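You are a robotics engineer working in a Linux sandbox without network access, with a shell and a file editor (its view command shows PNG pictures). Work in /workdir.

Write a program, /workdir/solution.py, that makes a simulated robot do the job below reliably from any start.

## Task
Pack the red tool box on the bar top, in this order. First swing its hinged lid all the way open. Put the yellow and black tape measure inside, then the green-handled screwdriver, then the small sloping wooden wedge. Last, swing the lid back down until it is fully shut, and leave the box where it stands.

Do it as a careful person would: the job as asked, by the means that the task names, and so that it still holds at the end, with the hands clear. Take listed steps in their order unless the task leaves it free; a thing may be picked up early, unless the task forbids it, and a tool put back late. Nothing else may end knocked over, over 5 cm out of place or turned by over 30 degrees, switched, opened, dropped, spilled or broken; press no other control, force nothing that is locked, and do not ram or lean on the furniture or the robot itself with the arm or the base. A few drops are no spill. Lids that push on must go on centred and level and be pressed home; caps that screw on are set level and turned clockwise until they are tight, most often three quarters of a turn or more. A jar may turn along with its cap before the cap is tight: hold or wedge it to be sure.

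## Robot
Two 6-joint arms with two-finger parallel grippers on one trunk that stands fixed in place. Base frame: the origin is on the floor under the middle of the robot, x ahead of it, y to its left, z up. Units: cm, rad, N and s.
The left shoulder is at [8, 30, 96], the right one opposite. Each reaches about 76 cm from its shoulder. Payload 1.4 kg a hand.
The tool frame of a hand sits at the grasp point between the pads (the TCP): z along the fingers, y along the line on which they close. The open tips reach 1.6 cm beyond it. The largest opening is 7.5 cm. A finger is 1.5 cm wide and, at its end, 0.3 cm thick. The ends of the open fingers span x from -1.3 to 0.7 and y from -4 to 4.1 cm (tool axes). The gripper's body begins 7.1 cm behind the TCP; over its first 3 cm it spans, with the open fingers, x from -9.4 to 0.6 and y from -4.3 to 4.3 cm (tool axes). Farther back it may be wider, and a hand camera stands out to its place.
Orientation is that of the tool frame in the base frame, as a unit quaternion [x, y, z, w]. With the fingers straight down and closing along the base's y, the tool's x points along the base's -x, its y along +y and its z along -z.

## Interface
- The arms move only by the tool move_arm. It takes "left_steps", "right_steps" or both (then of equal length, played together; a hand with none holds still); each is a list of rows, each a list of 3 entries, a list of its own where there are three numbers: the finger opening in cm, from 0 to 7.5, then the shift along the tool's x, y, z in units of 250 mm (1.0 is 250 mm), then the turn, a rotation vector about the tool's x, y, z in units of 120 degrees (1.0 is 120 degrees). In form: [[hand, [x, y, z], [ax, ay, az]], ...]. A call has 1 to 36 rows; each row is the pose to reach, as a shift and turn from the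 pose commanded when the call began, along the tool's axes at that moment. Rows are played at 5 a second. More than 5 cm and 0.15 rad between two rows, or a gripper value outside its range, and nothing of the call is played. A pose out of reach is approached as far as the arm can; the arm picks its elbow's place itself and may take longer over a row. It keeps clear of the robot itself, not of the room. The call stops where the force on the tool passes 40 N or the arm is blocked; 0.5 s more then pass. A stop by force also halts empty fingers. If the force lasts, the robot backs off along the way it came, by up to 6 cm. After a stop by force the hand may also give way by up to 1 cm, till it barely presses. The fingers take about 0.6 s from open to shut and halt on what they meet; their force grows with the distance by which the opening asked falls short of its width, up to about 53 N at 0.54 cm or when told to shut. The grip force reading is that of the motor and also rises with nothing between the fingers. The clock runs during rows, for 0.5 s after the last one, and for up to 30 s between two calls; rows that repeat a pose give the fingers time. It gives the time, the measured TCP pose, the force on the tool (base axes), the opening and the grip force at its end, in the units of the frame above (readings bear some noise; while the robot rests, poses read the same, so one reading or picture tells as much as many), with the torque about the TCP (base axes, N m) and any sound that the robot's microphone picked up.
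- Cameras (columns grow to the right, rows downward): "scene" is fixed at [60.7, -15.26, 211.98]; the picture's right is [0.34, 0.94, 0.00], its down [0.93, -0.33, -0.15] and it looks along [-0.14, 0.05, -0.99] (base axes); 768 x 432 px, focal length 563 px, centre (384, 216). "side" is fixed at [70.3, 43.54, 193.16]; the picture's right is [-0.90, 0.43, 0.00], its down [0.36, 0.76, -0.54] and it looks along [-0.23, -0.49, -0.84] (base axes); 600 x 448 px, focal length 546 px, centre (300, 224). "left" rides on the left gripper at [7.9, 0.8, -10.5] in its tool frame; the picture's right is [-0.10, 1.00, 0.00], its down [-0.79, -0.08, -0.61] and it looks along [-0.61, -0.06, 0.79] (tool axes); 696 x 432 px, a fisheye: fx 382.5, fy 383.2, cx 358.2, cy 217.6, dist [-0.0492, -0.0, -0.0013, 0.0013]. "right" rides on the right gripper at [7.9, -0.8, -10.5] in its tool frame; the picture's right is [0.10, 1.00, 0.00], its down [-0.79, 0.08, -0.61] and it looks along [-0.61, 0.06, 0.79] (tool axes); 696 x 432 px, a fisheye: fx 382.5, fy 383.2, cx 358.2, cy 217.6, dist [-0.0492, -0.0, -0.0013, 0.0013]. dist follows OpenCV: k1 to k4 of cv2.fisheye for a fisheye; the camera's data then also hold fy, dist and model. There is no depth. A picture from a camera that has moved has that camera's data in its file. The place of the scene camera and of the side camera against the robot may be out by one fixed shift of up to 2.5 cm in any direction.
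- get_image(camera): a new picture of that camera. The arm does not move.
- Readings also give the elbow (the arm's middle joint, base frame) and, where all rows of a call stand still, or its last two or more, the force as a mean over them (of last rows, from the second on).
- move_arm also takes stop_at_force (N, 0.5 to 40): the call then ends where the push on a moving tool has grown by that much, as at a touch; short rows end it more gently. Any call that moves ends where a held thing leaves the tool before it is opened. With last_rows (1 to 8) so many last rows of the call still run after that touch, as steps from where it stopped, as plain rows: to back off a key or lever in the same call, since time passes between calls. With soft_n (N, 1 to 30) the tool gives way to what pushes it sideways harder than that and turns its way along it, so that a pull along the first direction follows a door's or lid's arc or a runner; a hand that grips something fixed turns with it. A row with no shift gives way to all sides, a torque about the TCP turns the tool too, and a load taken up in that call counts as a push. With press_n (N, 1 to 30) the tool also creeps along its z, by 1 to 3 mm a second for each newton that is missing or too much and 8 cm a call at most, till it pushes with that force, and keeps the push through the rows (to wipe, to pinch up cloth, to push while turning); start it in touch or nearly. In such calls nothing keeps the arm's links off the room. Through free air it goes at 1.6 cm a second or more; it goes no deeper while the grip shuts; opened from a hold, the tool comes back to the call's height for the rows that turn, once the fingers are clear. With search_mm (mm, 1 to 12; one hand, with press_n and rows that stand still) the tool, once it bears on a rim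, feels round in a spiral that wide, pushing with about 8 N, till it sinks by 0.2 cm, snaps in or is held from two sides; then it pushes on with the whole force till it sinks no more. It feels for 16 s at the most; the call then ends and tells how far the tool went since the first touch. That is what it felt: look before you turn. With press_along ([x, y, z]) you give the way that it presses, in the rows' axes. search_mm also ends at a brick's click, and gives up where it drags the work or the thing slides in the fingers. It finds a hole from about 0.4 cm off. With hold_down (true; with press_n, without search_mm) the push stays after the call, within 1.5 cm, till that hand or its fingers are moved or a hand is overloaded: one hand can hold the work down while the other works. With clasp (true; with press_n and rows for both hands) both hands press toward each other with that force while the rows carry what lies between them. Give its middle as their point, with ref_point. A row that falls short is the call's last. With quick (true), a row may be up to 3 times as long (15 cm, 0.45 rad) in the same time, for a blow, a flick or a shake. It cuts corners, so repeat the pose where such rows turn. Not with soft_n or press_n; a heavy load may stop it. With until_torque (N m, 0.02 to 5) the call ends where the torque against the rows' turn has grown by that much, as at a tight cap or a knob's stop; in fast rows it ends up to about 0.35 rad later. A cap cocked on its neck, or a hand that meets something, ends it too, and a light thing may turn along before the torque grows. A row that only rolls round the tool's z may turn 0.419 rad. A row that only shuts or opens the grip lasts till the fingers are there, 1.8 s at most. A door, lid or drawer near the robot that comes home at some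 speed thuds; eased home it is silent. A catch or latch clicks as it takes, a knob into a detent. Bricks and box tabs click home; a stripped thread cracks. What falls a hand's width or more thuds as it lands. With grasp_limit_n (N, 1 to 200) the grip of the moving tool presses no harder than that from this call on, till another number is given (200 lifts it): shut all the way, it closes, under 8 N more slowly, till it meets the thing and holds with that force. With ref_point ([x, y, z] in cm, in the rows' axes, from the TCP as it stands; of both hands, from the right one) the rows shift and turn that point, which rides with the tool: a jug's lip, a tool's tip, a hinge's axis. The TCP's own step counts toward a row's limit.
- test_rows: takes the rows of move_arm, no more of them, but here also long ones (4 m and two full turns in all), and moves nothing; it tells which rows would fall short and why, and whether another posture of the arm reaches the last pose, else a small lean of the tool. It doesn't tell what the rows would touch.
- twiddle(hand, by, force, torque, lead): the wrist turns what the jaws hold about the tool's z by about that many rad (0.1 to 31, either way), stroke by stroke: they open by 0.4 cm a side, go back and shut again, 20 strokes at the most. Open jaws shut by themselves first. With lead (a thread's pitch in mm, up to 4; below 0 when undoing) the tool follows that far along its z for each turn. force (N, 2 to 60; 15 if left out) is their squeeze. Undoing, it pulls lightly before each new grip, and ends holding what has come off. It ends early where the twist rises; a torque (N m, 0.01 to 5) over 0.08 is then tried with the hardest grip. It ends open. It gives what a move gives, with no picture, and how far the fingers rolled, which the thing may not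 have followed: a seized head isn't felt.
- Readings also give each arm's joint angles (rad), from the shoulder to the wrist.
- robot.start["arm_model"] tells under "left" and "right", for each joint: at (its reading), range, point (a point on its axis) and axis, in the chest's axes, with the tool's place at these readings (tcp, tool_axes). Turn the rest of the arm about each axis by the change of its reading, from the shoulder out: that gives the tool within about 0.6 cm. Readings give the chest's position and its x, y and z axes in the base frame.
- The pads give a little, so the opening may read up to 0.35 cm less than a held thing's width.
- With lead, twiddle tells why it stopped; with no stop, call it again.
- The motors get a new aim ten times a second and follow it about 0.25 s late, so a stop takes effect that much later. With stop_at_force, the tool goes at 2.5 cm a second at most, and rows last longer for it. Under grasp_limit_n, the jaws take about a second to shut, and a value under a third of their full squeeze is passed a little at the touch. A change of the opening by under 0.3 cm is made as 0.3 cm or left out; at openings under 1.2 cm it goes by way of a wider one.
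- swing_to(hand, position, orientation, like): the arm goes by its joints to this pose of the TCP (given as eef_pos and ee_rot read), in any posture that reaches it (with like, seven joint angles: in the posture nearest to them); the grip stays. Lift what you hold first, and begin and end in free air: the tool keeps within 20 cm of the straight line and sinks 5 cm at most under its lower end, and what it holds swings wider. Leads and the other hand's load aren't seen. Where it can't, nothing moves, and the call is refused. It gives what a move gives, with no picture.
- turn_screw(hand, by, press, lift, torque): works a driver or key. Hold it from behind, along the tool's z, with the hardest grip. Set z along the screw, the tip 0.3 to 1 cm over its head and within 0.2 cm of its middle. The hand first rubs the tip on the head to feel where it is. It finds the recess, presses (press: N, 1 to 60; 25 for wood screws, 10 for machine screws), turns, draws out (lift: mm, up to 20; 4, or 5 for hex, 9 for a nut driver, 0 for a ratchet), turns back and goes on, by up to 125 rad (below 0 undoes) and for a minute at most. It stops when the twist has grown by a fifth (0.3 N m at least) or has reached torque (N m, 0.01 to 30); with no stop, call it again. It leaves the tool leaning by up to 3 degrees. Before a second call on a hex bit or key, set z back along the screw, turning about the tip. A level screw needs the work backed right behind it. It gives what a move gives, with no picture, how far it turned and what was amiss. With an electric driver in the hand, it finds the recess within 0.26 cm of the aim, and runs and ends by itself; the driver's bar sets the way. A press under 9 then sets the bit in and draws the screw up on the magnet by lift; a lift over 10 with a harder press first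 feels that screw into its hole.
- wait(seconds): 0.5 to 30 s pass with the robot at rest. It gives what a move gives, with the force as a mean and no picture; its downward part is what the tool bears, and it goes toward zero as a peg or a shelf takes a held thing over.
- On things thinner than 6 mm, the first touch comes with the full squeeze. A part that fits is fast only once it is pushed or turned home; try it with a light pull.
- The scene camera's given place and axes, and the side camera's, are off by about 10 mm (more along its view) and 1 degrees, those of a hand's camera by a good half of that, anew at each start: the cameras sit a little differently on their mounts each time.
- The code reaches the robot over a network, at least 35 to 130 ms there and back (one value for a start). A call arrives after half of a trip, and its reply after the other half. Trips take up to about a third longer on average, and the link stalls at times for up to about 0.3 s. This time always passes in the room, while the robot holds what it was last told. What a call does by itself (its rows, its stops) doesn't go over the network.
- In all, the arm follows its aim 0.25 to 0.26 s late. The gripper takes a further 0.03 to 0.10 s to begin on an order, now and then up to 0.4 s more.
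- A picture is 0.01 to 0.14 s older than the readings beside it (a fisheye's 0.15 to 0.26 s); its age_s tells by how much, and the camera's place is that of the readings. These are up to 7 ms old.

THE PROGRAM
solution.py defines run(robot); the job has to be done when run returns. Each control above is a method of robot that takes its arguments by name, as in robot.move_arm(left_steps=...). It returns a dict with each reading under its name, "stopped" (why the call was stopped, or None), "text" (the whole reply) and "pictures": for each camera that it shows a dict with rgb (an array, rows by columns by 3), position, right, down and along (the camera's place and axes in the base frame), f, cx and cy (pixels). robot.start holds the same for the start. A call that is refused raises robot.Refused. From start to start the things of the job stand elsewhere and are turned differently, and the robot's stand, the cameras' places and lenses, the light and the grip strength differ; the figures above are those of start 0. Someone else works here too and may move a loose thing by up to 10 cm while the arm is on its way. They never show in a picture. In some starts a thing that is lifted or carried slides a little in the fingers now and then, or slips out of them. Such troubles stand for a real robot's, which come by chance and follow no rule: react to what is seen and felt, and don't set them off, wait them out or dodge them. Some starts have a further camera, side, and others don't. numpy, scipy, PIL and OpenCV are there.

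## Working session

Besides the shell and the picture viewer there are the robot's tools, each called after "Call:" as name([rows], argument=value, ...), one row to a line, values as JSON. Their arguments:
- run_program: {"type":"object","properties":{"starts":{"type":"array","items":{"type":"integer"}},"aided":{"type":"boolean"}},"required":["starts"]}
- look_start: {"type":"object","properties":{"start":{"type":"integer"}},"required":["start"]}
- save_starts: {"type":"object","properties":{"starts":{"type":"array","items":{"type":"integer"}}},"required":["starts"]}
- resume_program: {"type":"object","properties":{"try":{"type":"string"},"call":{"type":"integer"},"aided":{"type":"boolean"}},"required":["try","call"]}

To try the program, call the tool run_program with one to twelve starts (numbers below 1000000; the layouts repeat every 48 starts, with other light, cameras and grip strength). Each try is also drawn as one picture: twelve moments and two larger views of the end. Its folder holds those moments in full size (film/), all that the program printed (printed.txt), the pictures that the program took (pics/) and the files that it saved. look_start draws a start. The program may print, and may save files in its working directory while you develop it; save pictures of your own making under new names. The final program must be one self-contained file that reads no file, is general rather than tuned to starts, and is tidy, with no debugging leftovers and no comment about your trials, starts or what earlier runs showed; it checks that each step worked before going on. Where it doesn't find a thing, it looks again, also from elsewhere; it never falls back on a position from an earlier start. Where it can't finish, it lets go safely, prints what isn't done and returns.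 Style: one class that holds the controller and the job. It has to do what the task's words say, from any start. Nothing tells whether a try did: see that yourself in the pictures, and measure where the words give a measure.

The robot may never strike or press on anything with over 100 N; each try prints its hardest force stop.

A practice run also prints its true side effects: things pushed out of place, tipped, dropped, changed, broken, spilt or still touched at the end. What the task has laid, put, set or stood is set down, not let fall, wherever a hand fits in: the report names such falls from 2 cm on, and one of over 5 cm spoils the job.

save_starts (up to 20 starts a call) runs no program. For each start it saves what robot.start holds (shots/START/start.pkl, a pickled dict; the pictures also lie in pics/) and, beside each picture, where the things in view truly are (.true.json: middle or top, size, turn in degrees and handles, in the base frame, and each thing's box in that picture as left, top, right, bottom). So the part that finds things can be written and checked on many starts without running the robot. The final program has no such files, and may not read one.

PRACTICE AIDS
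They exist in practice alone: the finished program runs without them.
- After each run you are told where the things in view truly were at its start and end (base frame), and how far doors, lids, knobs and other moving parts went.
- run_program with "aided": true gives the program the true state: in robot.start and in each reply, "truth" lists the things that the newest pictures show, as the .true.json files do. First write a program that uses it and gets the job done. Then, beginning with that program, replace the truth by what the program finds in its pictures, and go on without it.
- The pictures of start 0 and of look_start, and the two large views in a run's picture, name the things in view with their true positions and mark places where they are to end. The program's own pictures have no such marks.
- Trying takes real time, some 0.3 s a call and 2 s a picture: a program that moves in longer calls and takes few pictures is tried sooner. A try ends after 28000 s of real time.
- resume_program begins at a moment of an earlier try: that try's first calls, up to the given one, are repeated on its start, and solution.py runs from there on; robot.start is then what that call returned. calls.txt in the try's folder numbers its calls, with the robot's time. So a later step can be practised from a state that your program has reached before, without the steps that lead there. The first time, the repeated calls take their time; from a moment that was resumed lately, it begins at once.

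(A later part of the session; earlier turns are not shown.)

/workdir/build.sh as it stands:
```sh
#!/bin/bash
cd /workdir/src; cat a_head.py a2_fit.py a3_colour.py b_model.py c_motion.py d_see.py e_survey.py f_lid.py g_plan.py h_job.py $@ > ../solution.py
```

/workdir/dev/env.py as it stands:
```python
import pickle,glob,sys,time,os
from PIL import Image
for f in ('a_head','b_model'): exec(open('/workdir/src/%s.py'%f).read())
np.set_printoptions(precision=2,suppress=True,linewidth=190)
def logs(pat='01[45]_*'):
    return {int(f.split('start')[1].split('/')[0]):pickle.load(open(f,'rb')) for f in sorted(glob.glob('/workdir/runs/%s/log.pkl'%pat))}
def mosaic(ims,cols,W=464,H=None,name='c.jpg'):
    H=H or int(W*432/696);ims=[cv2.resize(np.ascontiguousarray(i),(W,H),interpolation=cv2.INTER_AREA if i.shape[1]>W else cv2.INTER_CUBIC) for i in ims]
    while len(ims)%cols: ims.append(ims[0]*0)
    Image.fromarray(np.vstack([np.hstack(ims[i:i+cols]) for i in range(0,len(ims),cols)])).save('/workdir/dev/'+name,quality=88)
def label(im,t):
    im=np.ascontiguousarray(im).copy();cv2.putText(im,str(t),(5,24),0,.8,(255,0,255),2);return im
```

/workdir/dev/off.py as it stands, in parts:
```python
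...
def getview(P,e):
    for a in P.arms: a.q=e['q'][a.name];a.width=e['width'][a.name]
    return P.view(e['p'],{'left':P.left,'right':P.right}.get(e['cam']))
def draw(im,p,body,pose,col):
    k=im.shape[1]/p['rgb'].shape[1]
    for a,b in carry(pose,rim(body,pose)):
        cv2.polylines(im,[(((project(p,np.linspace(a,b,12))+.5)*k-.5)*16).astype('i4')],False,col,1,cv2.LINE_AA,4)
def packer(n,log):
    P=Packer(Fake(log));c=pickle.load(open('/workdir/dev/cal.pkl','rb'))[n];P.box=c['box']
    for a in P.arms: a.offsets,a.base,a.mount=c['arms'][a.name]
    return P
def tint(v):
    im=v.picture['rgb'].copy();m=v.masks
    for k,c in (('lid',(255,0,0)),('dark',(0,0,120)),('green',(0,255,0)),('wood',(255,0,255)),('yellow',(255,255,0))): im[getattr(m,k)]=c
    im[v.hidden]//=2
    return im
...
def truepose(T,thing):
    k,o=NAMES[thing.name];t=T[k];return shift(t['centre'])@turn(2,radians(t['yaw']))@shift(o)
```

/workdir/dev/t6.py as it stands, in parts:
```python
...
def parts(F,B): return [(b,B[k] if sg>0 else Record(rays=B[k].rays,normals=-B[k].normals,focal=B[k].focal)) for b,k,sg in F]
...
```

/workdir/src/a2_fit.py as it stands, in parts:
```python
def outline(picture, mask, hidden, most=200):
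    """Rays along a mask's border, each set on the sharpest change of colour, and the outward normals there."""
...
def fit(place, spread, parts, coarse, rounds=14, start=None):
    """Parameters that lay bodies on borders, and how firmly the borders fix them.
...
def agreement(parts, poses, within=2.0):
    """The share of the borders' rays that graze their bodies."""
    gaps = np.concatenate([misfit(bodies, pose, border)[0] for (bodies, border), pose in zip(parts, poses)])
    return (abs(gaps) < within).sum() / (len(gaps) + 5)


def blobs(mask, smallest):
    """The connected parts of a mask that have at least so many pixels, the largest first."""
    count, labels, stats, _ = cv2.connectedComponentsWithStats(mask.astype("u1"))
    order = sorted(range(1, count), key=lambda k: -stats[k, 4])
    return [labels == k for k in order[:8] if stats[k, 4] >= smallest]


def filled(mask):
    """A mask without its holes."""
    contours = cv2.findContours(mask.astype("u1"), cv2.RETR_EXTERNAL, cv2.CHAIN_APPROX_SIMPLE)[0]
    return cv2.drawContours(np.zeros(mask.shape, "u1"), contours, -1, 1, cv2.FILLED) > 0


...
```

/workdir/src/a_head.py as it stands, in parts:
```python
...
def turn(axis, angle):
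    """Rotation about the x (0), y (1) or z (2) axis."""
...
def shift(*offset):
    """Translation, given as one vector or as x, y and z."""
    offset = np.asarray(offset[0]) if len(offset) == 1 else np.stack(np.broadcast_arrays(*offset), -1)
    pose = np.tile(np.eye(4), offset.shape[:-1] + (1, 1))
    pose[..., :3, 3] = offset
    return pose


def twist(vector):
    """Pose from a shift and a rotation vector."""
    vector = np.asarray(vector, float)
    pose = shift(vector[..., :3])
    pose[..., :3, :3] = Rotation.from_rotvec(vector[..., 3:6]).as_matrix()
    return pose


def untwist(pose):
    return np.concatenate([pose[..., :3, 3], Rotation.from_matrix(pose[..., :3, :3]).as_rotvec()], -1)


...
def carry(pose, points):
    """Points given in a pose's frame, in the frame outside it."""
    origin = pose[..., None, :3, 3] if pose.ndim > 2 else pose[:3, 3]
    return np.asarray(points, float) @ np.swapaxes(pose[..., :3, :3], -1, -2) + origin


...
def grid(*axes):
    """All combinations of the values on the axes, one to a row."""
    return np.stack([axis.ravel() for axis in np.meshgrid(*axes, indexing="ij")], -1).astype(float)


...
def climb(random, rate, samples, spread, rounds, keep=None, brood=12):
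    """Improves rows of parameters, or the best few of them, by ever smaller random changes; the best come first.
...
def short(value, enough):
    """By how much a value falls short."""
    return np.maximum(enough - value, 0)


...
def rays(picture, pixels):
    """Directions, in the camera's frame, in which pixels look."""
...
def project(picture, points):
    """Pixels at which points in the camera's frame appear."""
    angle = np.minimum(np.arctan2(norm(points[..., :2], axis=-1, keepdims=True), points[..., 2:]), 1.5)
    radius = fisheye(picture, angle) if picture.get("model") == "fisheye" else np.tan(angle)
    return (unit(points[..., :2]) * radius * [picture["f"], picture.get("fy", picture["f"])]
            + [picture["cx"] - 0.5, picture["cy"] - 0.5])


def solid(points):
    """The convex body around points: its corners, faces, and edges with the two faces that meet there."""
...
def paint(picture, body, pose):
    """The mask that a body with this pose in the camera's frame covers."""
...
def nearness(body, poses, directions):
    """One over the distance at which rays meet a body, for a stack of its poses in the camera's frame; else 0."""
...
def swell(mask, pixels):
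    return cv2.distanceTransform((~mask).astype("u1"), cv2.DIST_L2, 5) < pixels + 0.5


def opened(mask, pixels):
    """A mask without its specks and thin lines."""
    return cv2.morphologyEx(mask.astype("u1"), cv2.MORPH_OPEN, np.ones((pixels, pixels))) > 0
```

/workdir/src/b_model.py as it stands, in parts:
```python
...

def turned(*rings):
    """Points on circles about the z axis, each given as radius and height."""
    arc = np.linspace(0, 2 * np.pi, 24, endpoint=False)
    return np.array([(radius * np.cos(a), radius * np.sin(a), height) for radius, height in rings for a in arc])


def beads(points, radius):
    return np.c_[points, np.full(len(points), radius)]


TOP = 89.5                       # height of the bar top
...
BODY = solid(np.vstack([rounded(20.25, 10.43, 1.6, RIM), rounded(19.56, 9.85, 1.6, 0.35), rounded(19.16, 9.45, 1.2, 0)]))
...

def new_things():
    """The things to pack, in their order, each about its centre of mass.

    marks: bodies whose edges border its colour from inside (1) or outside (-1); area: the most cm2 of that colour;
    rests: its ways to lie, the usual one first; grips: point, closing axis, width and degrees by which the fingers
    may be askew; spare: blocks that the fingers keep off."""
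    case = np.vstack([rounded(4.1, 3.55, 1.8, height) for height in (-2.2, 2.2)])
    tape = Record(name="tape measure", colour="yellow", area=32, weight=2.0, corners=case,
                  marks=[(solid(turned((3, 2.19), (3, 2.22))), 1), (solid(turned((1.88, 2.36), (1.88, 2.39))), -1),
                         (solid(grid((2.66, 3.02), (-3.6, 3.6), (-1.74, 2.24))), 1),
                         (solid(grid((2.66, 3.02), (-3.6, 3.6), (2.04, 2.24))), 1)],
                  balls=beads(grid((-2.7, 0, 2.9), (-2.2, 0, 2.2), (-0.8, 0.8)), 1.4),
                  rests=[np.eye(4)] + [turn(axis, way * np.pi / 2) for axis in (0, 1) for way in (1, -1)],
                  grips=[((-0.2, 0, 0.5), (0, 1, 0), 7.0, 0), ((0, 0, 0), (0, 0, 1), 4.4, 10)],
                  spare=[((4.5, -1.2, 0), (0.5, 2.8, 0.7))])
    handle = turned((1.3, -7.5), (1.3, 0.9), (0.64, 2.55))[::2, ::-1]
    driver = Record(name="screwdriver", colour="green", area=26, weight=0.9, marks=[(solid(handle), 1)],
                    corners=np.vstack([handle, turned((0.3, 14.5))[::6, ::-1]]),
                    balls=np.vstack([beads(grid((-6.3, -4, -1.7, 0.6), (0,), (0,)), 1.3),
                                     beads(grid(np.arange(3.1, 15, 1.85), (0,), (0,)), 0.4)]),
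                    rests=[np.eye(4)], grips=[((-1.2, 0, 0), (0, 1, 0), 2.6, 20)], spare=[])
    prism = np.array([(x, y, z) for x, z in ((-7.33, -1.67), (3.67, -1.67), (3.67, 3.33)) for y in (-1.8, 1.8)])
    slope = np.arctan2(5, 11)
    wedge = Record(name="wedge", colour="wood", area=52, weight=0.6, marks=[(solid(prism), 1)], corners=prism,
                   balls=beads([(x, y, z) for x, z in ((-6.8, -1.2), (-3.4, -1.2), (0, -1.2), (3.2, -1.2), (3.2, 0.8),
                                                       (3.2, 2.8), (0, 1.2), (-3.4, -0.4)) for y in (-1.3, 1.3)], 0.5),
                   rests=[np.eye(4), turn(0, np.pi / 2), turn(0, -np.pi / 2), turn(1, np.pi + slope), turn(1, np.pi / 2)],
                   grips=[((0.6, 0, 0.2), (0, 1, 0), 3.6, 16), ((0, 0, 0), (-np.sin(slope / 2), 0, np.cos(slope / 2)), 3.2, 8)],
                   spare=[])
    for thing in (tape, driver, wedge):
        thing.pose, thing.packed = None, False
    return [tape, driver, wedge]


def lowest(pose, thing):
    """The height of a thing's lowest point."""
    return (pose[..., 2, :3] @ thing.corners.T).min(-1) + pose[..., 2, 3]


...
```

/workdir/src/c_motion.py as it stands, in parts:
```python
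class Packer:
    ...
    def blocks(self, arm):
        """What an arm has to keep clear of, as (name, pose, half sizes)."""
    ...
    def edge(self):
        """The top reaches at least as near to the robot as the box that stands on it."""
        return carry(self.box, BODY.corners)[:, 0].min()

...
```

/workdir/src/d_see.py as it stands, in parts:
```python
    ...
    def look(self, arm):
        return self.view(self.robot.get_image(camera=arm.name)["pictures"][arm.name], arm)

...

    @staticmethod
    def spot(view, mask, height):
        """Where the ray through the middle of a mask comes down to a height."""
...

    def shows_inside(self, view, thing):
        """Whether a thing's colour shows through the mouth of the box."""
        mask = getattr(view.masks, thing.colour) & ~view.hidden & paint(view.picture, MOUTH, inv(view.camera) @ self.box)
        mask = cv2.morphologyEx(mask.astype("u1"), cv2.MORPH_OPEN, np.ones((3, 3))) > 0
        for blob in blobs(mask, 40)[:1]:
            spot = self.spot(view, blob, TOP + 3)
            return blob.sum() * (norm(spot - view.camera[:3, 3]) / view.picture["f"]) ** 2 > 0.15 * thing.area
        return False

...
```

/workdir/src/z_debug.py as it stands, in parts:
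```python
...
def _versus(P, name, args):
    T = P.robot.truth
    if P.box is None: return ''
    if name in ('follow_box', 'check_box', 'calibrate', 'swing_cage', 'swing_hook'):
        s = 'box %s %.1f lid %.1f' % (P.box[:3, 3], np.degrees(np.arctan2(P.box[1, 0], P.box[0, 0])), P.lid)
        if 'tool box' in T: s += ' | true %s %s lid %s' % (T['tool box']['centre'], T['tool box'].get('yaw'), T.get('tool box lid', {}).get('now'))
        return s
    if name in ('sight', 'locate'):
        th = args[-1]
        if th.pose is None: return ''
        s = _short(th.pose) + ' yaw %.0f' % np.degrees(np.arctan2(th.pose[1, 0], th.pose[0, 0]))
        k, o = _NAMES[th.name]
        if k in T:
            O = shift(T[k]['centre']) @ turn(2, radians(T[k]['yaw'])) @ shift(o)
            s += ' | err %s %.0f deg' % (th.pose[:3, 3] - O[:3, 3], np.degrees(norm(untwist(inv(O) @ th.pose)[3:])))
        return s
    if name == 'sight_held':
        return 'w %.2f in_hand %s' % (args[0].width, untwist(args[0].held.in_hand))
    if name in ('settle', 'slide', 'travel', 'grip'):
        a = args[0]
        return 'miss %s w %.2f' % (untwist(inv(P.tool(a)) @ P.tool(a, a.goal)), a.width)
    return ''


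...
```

View /workdir/dev/c.jpg

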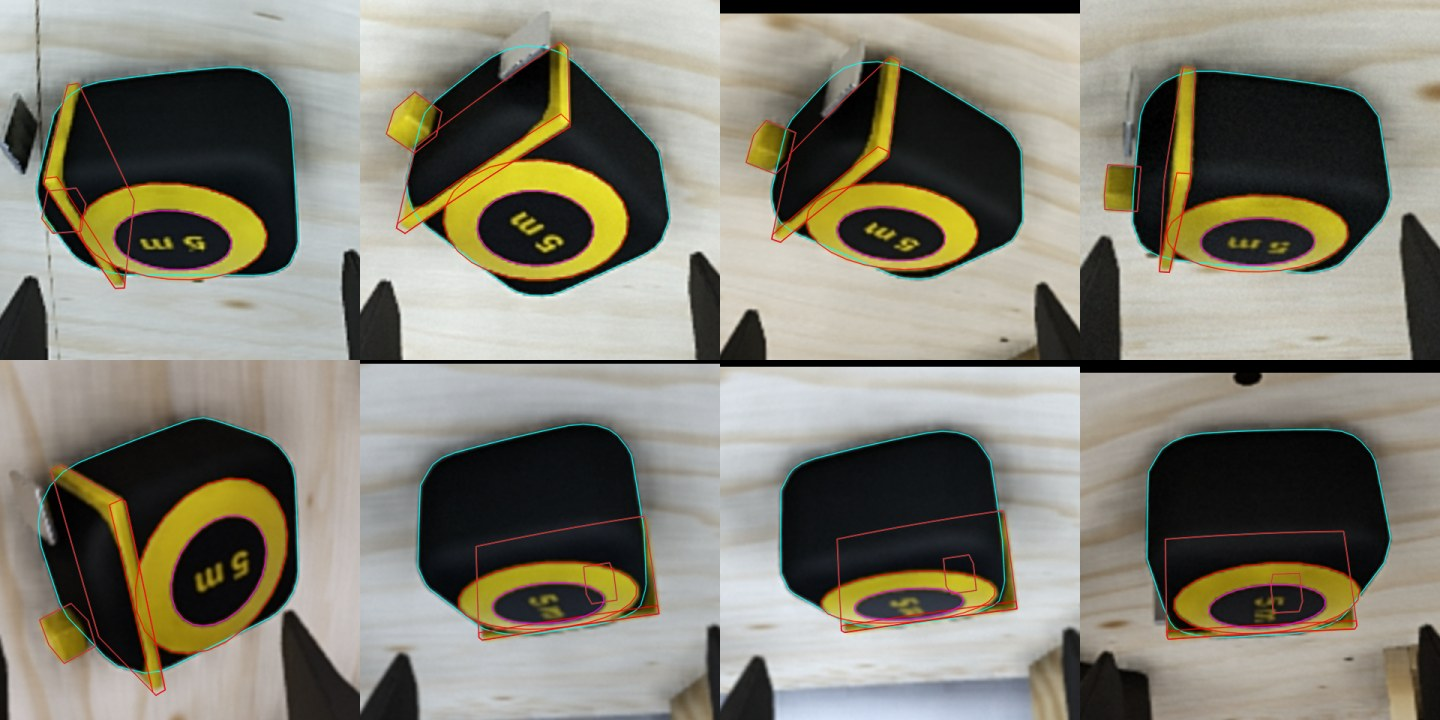

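```bash
cd /workdir; cat > dev/ed.py <<'EOF'
def sub(p,a,b,cnt=1):
    p='/workdir/src/'+p;s=open(p).read();assert a in s,(p,a);open(p,'w').write(s.replace(a,b) if cnt==0 else s.replace(a,b,cnt))
def span(p,a,b,new):
    p='/workdir/src/'+p;s=open(p).read();i=s.index(a);j=s.index(b,i) if b else len(s);open(p,'w').write(s[:i]+new+s[j:])
EOF
cd dev; python - <<'EOF'
from ed import *
span('b_model.py','def turned(','def beads','''def turned(count, *rings):
    """Points on circles about the z axis, each given as radius and height."""
    arc = np.linspace(0, 2 * np.pi, count, endpoint=False)
    return np.array([(radius * np.cos(a), radius * np.sin(a), height) for radius, height in rings for a in arc])


''')
span('b_model.py','def new_things','def lowest','''def new_things():
    """The things to pack, in their order, each about its centre of mass.

    bright and dark: its bodies of its own colour, and black ones; area: the most cm2 of that colour that can show;
    rests: its ways to lie, the usual one first; spare: blocks that the fingers keep off;
    grips: point, leeway along x, closing axis, width, and degrees by which the fingers may be askew."""
    case = np.vstack([turned(16, (radius, -1.55), (radius, 1.55), (radius - 0.6, -2.2), (radius - 0.6, 2.2)) + [x, y, 0]
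                      for x, y, radius in ((1.95, 1.02, 2.28), (2.03, -1.39, 2.21), (-2.2, -1.81, 1.84), (-2.39, 1.99, 1.69))])
    tape = Record(name="tape measure", colour="yellow", area=32, weight=2.0, corners=case,
                  bright=[solid(turned(24, (3.07, 2.24), (3.07, 2.27))), solid(grid((2.7, 3.08), (-3.6, 3.6), (-1.84, 2.26))),
                          solid(grid((2.7, 3.08), (-3.6, 3.6), (2.07, 2.27))), solid(grid((4.1, 5.3), (0.7, 1.8), (-0.6, 0.6)))],
                  dark=[solid(case), solid(turned(24, (1.92, 2.4), (1.92, 2.44)))],
                  balls=beads(grid((-2.7, 0, 2.9), (-2.2, 0, 2.2), (-0.8, 0.8)), 1.4),
                  rests=[np.eye(4)] + [turn(axis, way * np.pi / 2) for axis in (0, 1) for way in (1, -1)],
                  grips=[((0, 0, 0.4), 0.4, (0, 1, 0), 7.1, 0), ((0, 0, 0), 1, (0, 0, 1), 4.4, 10)],
                  spare=[((4.7, -0.8, 0), (0.6, 2.8, 0.7))])
    handle = turned(12, (1.3, -7.5), (1.3, 0.9), (0.64, 2.55))[:, ::-1]
    driver = Record(name="screwdriver", colour="green", area=26, weight=0.9, bright=[solid(handle)], dark=[],
                    corners=np.vstack([handle, turned(4, (0.3, 14.5))[:, ::-1]]),
                    balls=np.vstack([beads(grid((-6.3, -4, -1.7, 0.6), (0,), (0,)), 1.3),
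                                     beads(grid(np.arange(3.1, 15, 1.85), (0,), (0,)), 0.4)]),
                    rests=[np.eye(4)], grips=[((-3, 0, 0), 2.2, (0, 1, 0), 2.6, 20)], spare=[])
    prism = np.array([(x, y, z) for x, z in ((-7.33, -1.67), (3.67, -1.67), (3.67, 3.33)) for y in (-1.8, 1.8)])
    slope = np.arctan2(5, 11)
    wedge = Record(name="wedge", colour="wood", area=52, weight=0.6, bright=[solid(prism)], dark=[], corners=prism,
                   balls=beads([(x, y, z) for x, z in ((-6.8, -1.2), (-3.4, -1.2), (0, -1.2), (3.2, -1.2), (3.2, 0.8),
                                                       (3.2, 2.8), (0, 1.2), (-3.4, -0.4)) for y in (-1.3, 1.3)], 0.5),
                   rests=[np.eye(4), turn(0, np.pi / 2), turn(0, -np.pi / 2), turn(1, np.pi + slope), turn(1, np.pi / 2)],
                   grips=[((0.6, 0, 0), 1, (0, 1, 0), 3.6, 16),
                          ((0, 0, 0), 1, (-np.sin(slope / 2), 0, np.cos(slope / 2)), 3.2, 8)], spare=[])
    for thing in (tape, driver, wedge):
        thing.pose, thing.packed = None, False
    return [tape, driver, wedge]


''')
sub('b_model.py','MOUTH =','CUBE = solid(grid((-1, 1), (-1, 1), (-1, 1)))\nMOUTH =')
span('d_see.py','    @staticmethod\n    def match_thing','    def shows_inside','''    def evidence(self, view, thing, blob, far):
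        """What a view shows of a thing about a blob of its colour so far away: rays with their colours, and borders."""
        around = swell(blob, int(5 * view.picture["f"] / far))
        pixels = np.argwhere(around & ~view.hidden)
        pixels = pixels[self.random.permutation(len(pixels))[:6000]]
        found = Record(rays=rays(view.picture, pixels[:, ::-1]), bright=blob[tuple(pixels.T)], black=np.zeros(len(pixels), bool))
        found.box = np.max([nearness(CUBE, inv(view.camera) @ pose @ np.diag([*half, 1]), found.rays)
                            for name, pose, half in self.blocks(self.left) if name in ("box", "lid")], 0)
        border = outline(view.picture, blob, view.hidden)
        found.parts = [(thing.bright, border)]
        if thing.dark:
            plain = around & ~view.hidden & ~swell(paint(view.picture, BODY, inv(view.camera) @ self.box), 8)
            whole = cv2.morphologyEx((view.masks.dark | blob).astype("u1"), cv2.MORPH_CLOSE, np.ones((5, 5))) > 0
            found.plain, found.black = plain[tuple(pixels.T)], whole[tuple(pixels.T)]
            found.parts += [(thing.dark[1:], Record(rays=border.rays, normals=-border.normals, focal=border.focal)),
                            (thing.dark[:1] + thing.bright[1:], outline(view.picture, whole, ~plain))]
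        return found

    @staticmethod
    def overlap(thing, poses, found, count):
        """How well a thing at a stack of poses in the camera's frame covers its colours on so many rays (0 to 1)."""
        bright, dark = [np.max([nearness(body, poses, found.rays[:count]) for body in bodies], 0) if bodies else 0
                        for bodies in (thing.bright, thing.dark)]
        pairs = [(bright > np.maximum(dark, found.box[:count]), found.bright[:count], 2)]
        if thing.dark:
            pairs.append((bright + dark > 0, found.black[:count], found.plain[:count]))
        both, either = [sum((join(drawn, seen) * weight).sum(-1) for drawn, seen, weight in pairs)
                        for join in (np.logical_and, np.logical_or)]
        return both / (either + 1)

    def match_thing(self, view, thing, found, start, pivot, samples, spread):
        """Lays a thing on the evidence by moving it about a pivot from a start pose; gives its pose and a score."""
        def poses(values):
            return inv(view.camera) @ pivot @ twist(values) @ inv(pivot) @ start

        matches = [(start, 0)]
        for rough in climb(self.random, lambda values: -self.overlap(thing, poses(values), found, 1200),
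                           samples, spread * (spread > 0.15), 7, brood=8)[0][:4]:
            frame = pivot @ twist(rough)
            body = inv(pivot) @ start
            change = fit(lambda values: [inv(view.camera) @ frame @ twist(values) @ body] * 3, spread, found.parts, 6, 10)[0]
            pose = inv(view.camera) @ frame @ twist(change) @ body
            painted = paint(view.picture, thing.bright[0], pose)
            score = 0.7 * self.overlap(thing, pose, found, None) + 0.3 * agreement(found.parts[-1:], [pose], 1.5)
            matches.append((view.camera @ pose, score * min(1, 2 * (painted & ~view.hidden).sum() / (painted.sum() + 1))))
        return max(matches, key=lambda match: match[1])

    def sight(self, view, thing):
        """Corrects the pose of a thing at rest by a view; tells whether it showed."""
        mask = getattr(view.masks, thing.colour) & ~view.hidden
        mask = mask if thing.dark else opened(mask, 3)
        middle = thing.bright[0].corners.mean(0)
        best, result = 0.62, None
        for rest in thing.rests:
            for blob in blobs(swell(mask, 5 if thing.dark else 1), 80):
                height = TOP + carry(rest, middle)[2] - lowest(rest, thing)
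                spot = self.spot(view, blob & mask, height)
                far = norm(spot - view.camera[:3, 3])
                if (0.06 < (blob & mask).sum() * (far / view.picture["f"]) ** 2 / thing.area < 1.7
                        and self.edge() - 5 < spot[0] < 100 and abs(spot[1]) < 90):
                    found = self.evidence(view, thing, blob & mask if thing.dark else filled(blob & mask), far)
                    pose, score = self.match_thing(view, thing, found, shift(spot) @ rest @ shift(-middle), shift(spot),
                                                   np.outer(np.arange(8) * np.pi / 4, np.eye(6)[5]),
                                                   np.array([1.5, 1.5, 0.5, 0.012, 0.012, 0.4]))
                    score -= 0.1 * short(1.2, abs(lowest(pose, thing) - TOP)) + 0.06 * (rest is not thing.rests[0])
                    if score > best:
                        best, result = score, pose
            if best > 0.8:
                break
        self.score = best
        if result is not None:
            thing.pose = result
        return result is not None

    def sight_held(self, arm):
        """Corrects how the held thing sits in the fingers; tells whether it is still there."""
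        thing, view, tool = arm.held, self.look(arm), self.tool(arm)
        start = tool @ thing.in_hand
        blob = getattr(view.masks, thing.colour) & swell(paint(view.picture, solid(thing.corners), inv(view.camera) @ start), 45)
        if blob.sum() > 200:
            pose, self.score = self.match_thing(view, thing, self.evidence(view, thing, blob, 14), start, tool,
                                                np.outer([0, -0.3, 0.3], np.eye(6)[4]), np.array([0.8, 0.14, 0.8, 0.1, 0.3, 0.1]))
            if self.score > 0.6:
                thing.in_hand = inv(tool) @ pose
        return arm.width > 1

''')
sub('d_see.py','mask = cv2.morphologyEx(mask.astype("u1"), cv2.MORPH_OPEN, np.ones((3, 3))) > 0\n        for blob in blobs(mask, 40)[:1]:','for blob in blobs(opened(mask, 3), 40)[:1]:')
sub('z_debug.py',"s += ' | err %s %.0f deg'","s += ' s%.2f' % getattr(P, 'score', 0) + ' | err %s %.0f deg'")
sub('z_debug.py',"return 'w %.2f in_hand %s' % (args[0].width,","return 'w %.2f s%.2f in_hand %s' % (args[0].width, getattr(P, 'score', 0),")
EOF
cat > t16.py <<'EOF'
from off import *
L=logs();part=int(sys.argv[1])
for n in list(L)[part::2]:
    log=L[n];P=packer(n,log);T=log[-1]['truth'];tb=T['tool box']['centre']
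    W=P.box@turn(2,radians(-30))@shift(-tb[0],-tb[1],-TOP);V=[getview(P,e) for e in log]
    for th in P.things:
        s='';O=W@truepose(T,th);t0=time.time();good=[]
        for i,(e,v) in enumerate(zip(log,V)):
            th.pose=None;px=project(v.picture,carry(inv(v.camera),O[:3,3])).astype(int)
            vis=0<px[0]<v.hidden.shape[1] and 0<px[1]<v.hidden.shape[0] and not v.hidden[px[1],px[0]]
            if P.sight(v,th):
                d=untwist(inv(O)@th.pose)
                if th.name=='screwdriver': d[3]=0
                bad=norm(d[:3])>(1.5 if v.arm else 5) or norm(d[3:])>.12
                if bad: s+=' !!%d%s%s(%.2f %.1f/%.0f)'%(i,e['tag'][0],e['cam'][0],P.score,norm(d[:3]),np.degrees(norm(d[3:])))
                else: good.append('%s%.0f'%(e['tag'][0],100*P.score))
            elif vis and e['tag']!='box': s+=' -%d'%i+e['tag'][0]+e['cam'][0]
        print(n,th.name[:5],' '.join(good),s,'%.0fs'%(time.time()-t0),flush=True)
EOF
export OMP_NUM_THREADS=1; time (python t16.py 0 > o0.txt 2>&1 &  python t16.py 1 > o1.txt 2>&1; wait); sort -k2,2 -k1,1n o0.txt o1.txt
```

```text
50 screw p94 f93 f94 b94 i92 c95 c82  !!5bl(0.85 2.7/1) -18il 1s
51 screw f94 b94 b77 i95 c95 c88  -0pl !!1pr(0.92 4.4/180) -3fs -18il 1s
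55 screw f94 f95 b93 b93 i89 c88 c84  !!1pr(0.88 6.7/180) !!9bl(0.89 2.1/1) 1s
57 screw p94 f91 f83 b95 i95 c97 c98  !!4bl(0.91 4.9/179) !!5bl(0.93 5.7/180) !!9bl(0.90 5.6/179) !!15br(0.71 1.6/0) 1s
58 screw p79 p94 f94 f89 b92 i94 c95 c86  !!4bl(0.89 6.5/179) !!5bl(0.89 6.7/180) !!9bl(0.84 6.0/180) 1s
63 screw f95 f94 b74 b66 i93 c94 c85  !!0pl(0.78 5.7/156) !!1pr(0.94 1.9/2) !!4bl(0.84 1.5/0) -18il 1s
74 screw p94 f90 f93 b95 i96 c91 c90  -0pl -18il 1s
75 screw p93 f94 b89 i97 c94 c93  !!0pl(0.90 6.9/179) -2fs 1s
87 screw p91 p93 f94 b93 b84 b85 b95 b97 i94  !!2fs(0.91 6.6/5) !!6bl(0.92 2.0/1) !!8bl(0.75 5.8/176) !!21cr(0.83 1.8/1) !!22cr(0.81 7.3/179) 2s
90 screw p87 p96 b96 b94 i94 c93 c86  -2fs -3fs !!8bl(0.91 5.3/179) 1s
92 screw p96 f90 f93 b96 c85 c97  -0pl !!4bl(0.90 3.8/179) !!20ir(0.80 6.9/179) 1s
95 screw p95 f93 b96 i90 c96 c92  -0pl -2fs !!6bl(0.77 1.9/2) !!7bl(0.93 3.5/0) -18il -19cl 1s
50 tape  p76 f79 f78 b71 i77 c83 c77  -1pr !!4bl(0.66 1.9/1) 19s
51 tape  f85 f86 b67 i68 c84  -0pl !!1pr(0.79 3.6/1) 13s
55 tape  p72 f74 f84 b76 i74 c81  -1pr !!4bl(0.67 1.6/79) 18s
57 tape  p65 f72 b77 i74 c78 c77  -3fs !!12br(0.78 1.5/9) !!13br(0.68 0.4/81) 24s
58 tape  p86 f76 f85 i76 c78 c78  !!10br(0.77 4.2/2) !!14br(0.81 2.5/2) 16s
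63 tape  p77 f74 f77 b72 i73 c75  -1pr !!9bl(0.63 2.9/2) !!13br(0.65 1.5/7) !!15br(0.70 2.2/9) 26s
74 tape  p78 f76 f68 b74 c84  !!7bl(0.67 1.3/97) -16il 21s
75 tape  p78 f72 f73 b75 i81 c63  -1pr !!7bl(0.71 2.0/3) !!8bl(0.68 1.7/3) !!17cl(0.63 0.4/172) -18il 27s
87 tape  f78 b74 b63 i69 c80 c65  !!2fs(0.70 2.5/166) -20ir -22cr 24s
90 tape  p82 f74 b84 b68 i71 c63  !!2fs(0.78 5.6/2) !!13br(0.68 0.9/100) 22s
92 tape  f84 f81 b78 b65 i75 c70 c62  -18il 27s
95 tape  p86 f86 f87 b82 b77 i87 c87 c79  -20ir 12s
50 wedge p97 f88 f95 b95 b97 b93 i96 c87  8s
51 wedge p96 p95 f91 f94 b90 b91 i84 c90 i87 c84  !!7bl(0.83 1.6/1) !!8bl(0.75 7.8/177) !!14br(0.86 1.5/4) 9s
55 wedge p97 p70 f90 f94 b90 b95 b90 i91 c86  !!7bl(0.87 3.7/179) !!8bl(0.73 2.0/156) 11s
57 wedge p96 p96 f93 f94 b96 b96 b96 c97 i98 c98  !!5bl(0.83 2.0/0) !!6bl(0.82 0.5/180) 14s
58 wedge p94 f91 f93 b82 b85 i97 c98  !!6bl(0.73 5.1/179) !!8bl(0.84 7.3/176) 18s
63 wedge p96 p93 f88 f95 b91 b89 b89 b85 b92 b77 i97 c98  !!12br(0.68 59.6/56) !!15br(0.85 2.1/1) 11s
74 wedge p96 p97 f91 f90 b90 b92 b85 b97 b87 i84 c93 i96 c96  !!5bl(0.64 4.5/159) 9s
75 wedge p96 p90 f66 f86 b82 b93 b96 b90 b62 i90 c84  !!7bl(0.80 59.2/30) !!8bl(0.62 3.8/180) 10s
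87 wedge p96 f91 f91 b93 b85 c88 i94 c94  !!5bl(0.76 3.2/178) !!9bl(0.77 3.1/180) !!10br(0.63 39.6/126) -20ir -22cr 14s
90 wedge p95 f90 b81 b89 b85 i93 c91  !!2fs(0.87 5.6/0) !!17cl(0.70 35.4/153) 15s
92 wedge p96 f88 f93 b68 i93 c94  !!8bl(0.70 3.8/180) !!9bl(0.86 3.6/179) !!10br(0.67 28.1/103) 18s
95 wedge p96 f93 f91 b95 b83 b83 b88 c81 i98 c94  !!5bl(0.83 3.6/180) !!11br(0.69 43.6/149) -20ir 9s
real	3m44.538s
user	6m40.138s
sys	0m2.528s
```

```bash
cd /workdir/dev; cat > t17.py <<'EOF'
from off import *
L=logs();ims=[]
for n,i,k in eval(sys.argv[1]):
    log=L[n];P=packer(n,log);T=log[-1]['truth'];tb=T['tool box']['centre'];th=P.things[k]
    W=P.box@turn(2,radians(-30))@shift(-tb[0],-tb[1],-TOP);O=W@truepose(T,th);v=getview(P,log[i])
    px=project(v.picture,carry(inv(v.camera),O[:3,3])).astype(int);r=int(v.picture['f']*8/norm(O[:3,3]-v.camera[:3,3]))
    ok=P.sight(v,th);pr=[]
    for im in (v.picture['rgb'].copy(),tint(v)):
        if ok:
            for b in th.bright+th.dark: draw(im,v.picture,b,inv(v.camera)@th.pose,(0,255,255))
        ims.append(label(cv2.resize(np.pad(im,((300,300),(300,300),(0,0)))[px[1]+300-r:px[1]+300+r,px[0]+300-r:px[0]+300+r],(300,300)),'%d %d %.2f'%(n,i,P.score)))
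mosaic(ims,4,300,300)
print([len(b.planes) for b in P.things[0].bright+P.things[0].dark])
EOF
OMP_NUM_THREADS=1 python t17.py '[(50,16,0),(75,17,0),(87,20,0),(92,18,0),(95,20,0),(57,0,0)]'
```

```text
[26, 6, 6, 6, 62, 26]
```

View /workdir/dev/c.jpg

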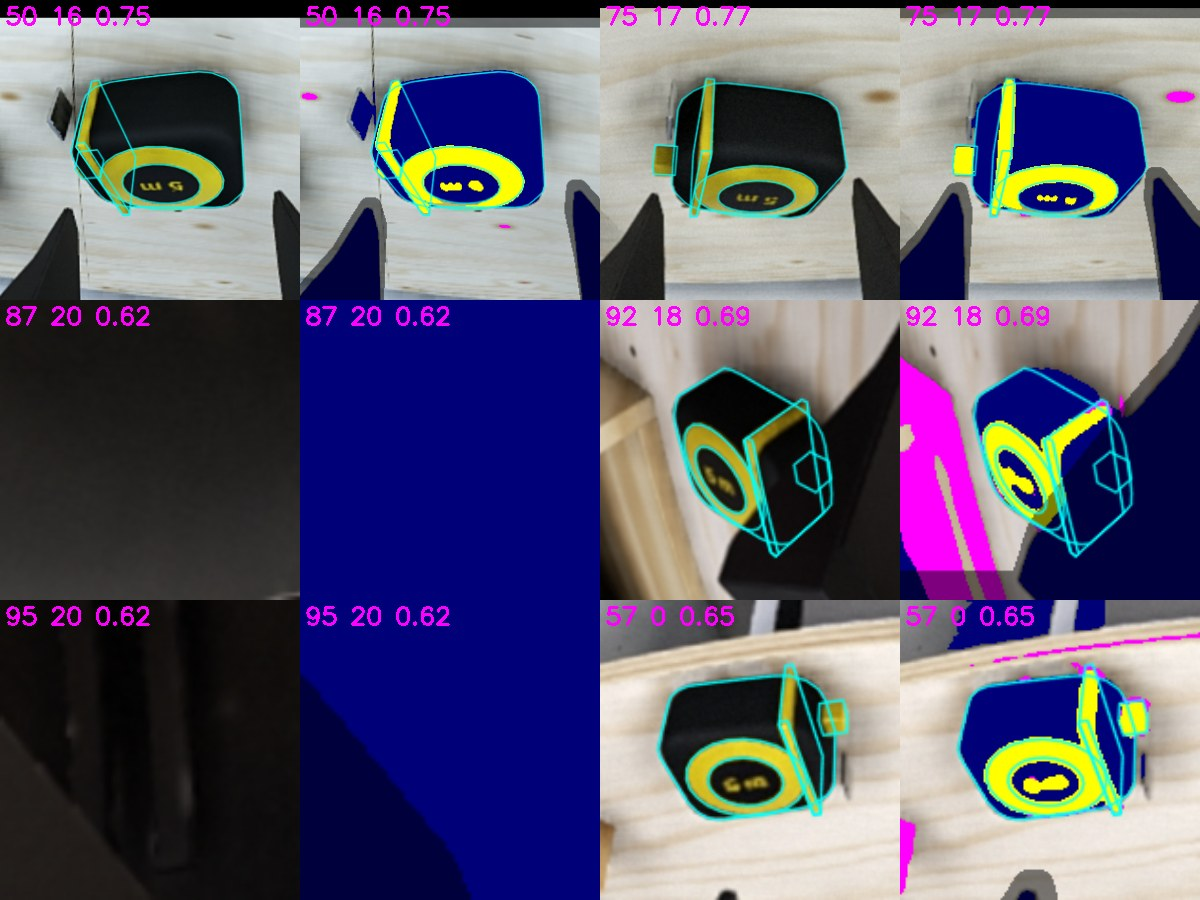

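```bash
cd /workdir/dev; cat > t18.py <<'EOF'
from off import *
L=logs();ims=[]
for n,i in [(51,1),(55,1),(92,20),(87,22),(57,4),(58,1),(74,1),(50,21),(63,21),(90,20),(95,21),(75,20)]:
    log=L[n];P=packer(n,log);T=log[-1]['truth'];tb=T['tool box']['centre'];th=P.things[1]
    W=P.box@turn(2,radians(-30))@shift(-tb[0],-tb[1],-TOP);O=W@truepose(T,th);v=getview(P,log[i])
    px=project(v.picture,carry(inv(v.camera)@O,[3,0,0])).astype(int);px=np.clip(px,0,[695,431]);r=min(299,int(v.picture['f']*11/norm(O[:3,3]-v.camera[:3,3])))
    im=v.picture['rgb'].copy()
    ims.append(label(cv2.resize(np.pad(im,((300,300),(300,300),(0,0)))[px[1]+300-r:px[1]+300+r,px[0]+300-r:px[0]+300+r],(300,300)),'%d %d'%(n,i)))
mosaic(ims,4,300,300)
EOF
OMP_NUM_THREADS=1 python t18.py
```

```text
(no output)
```

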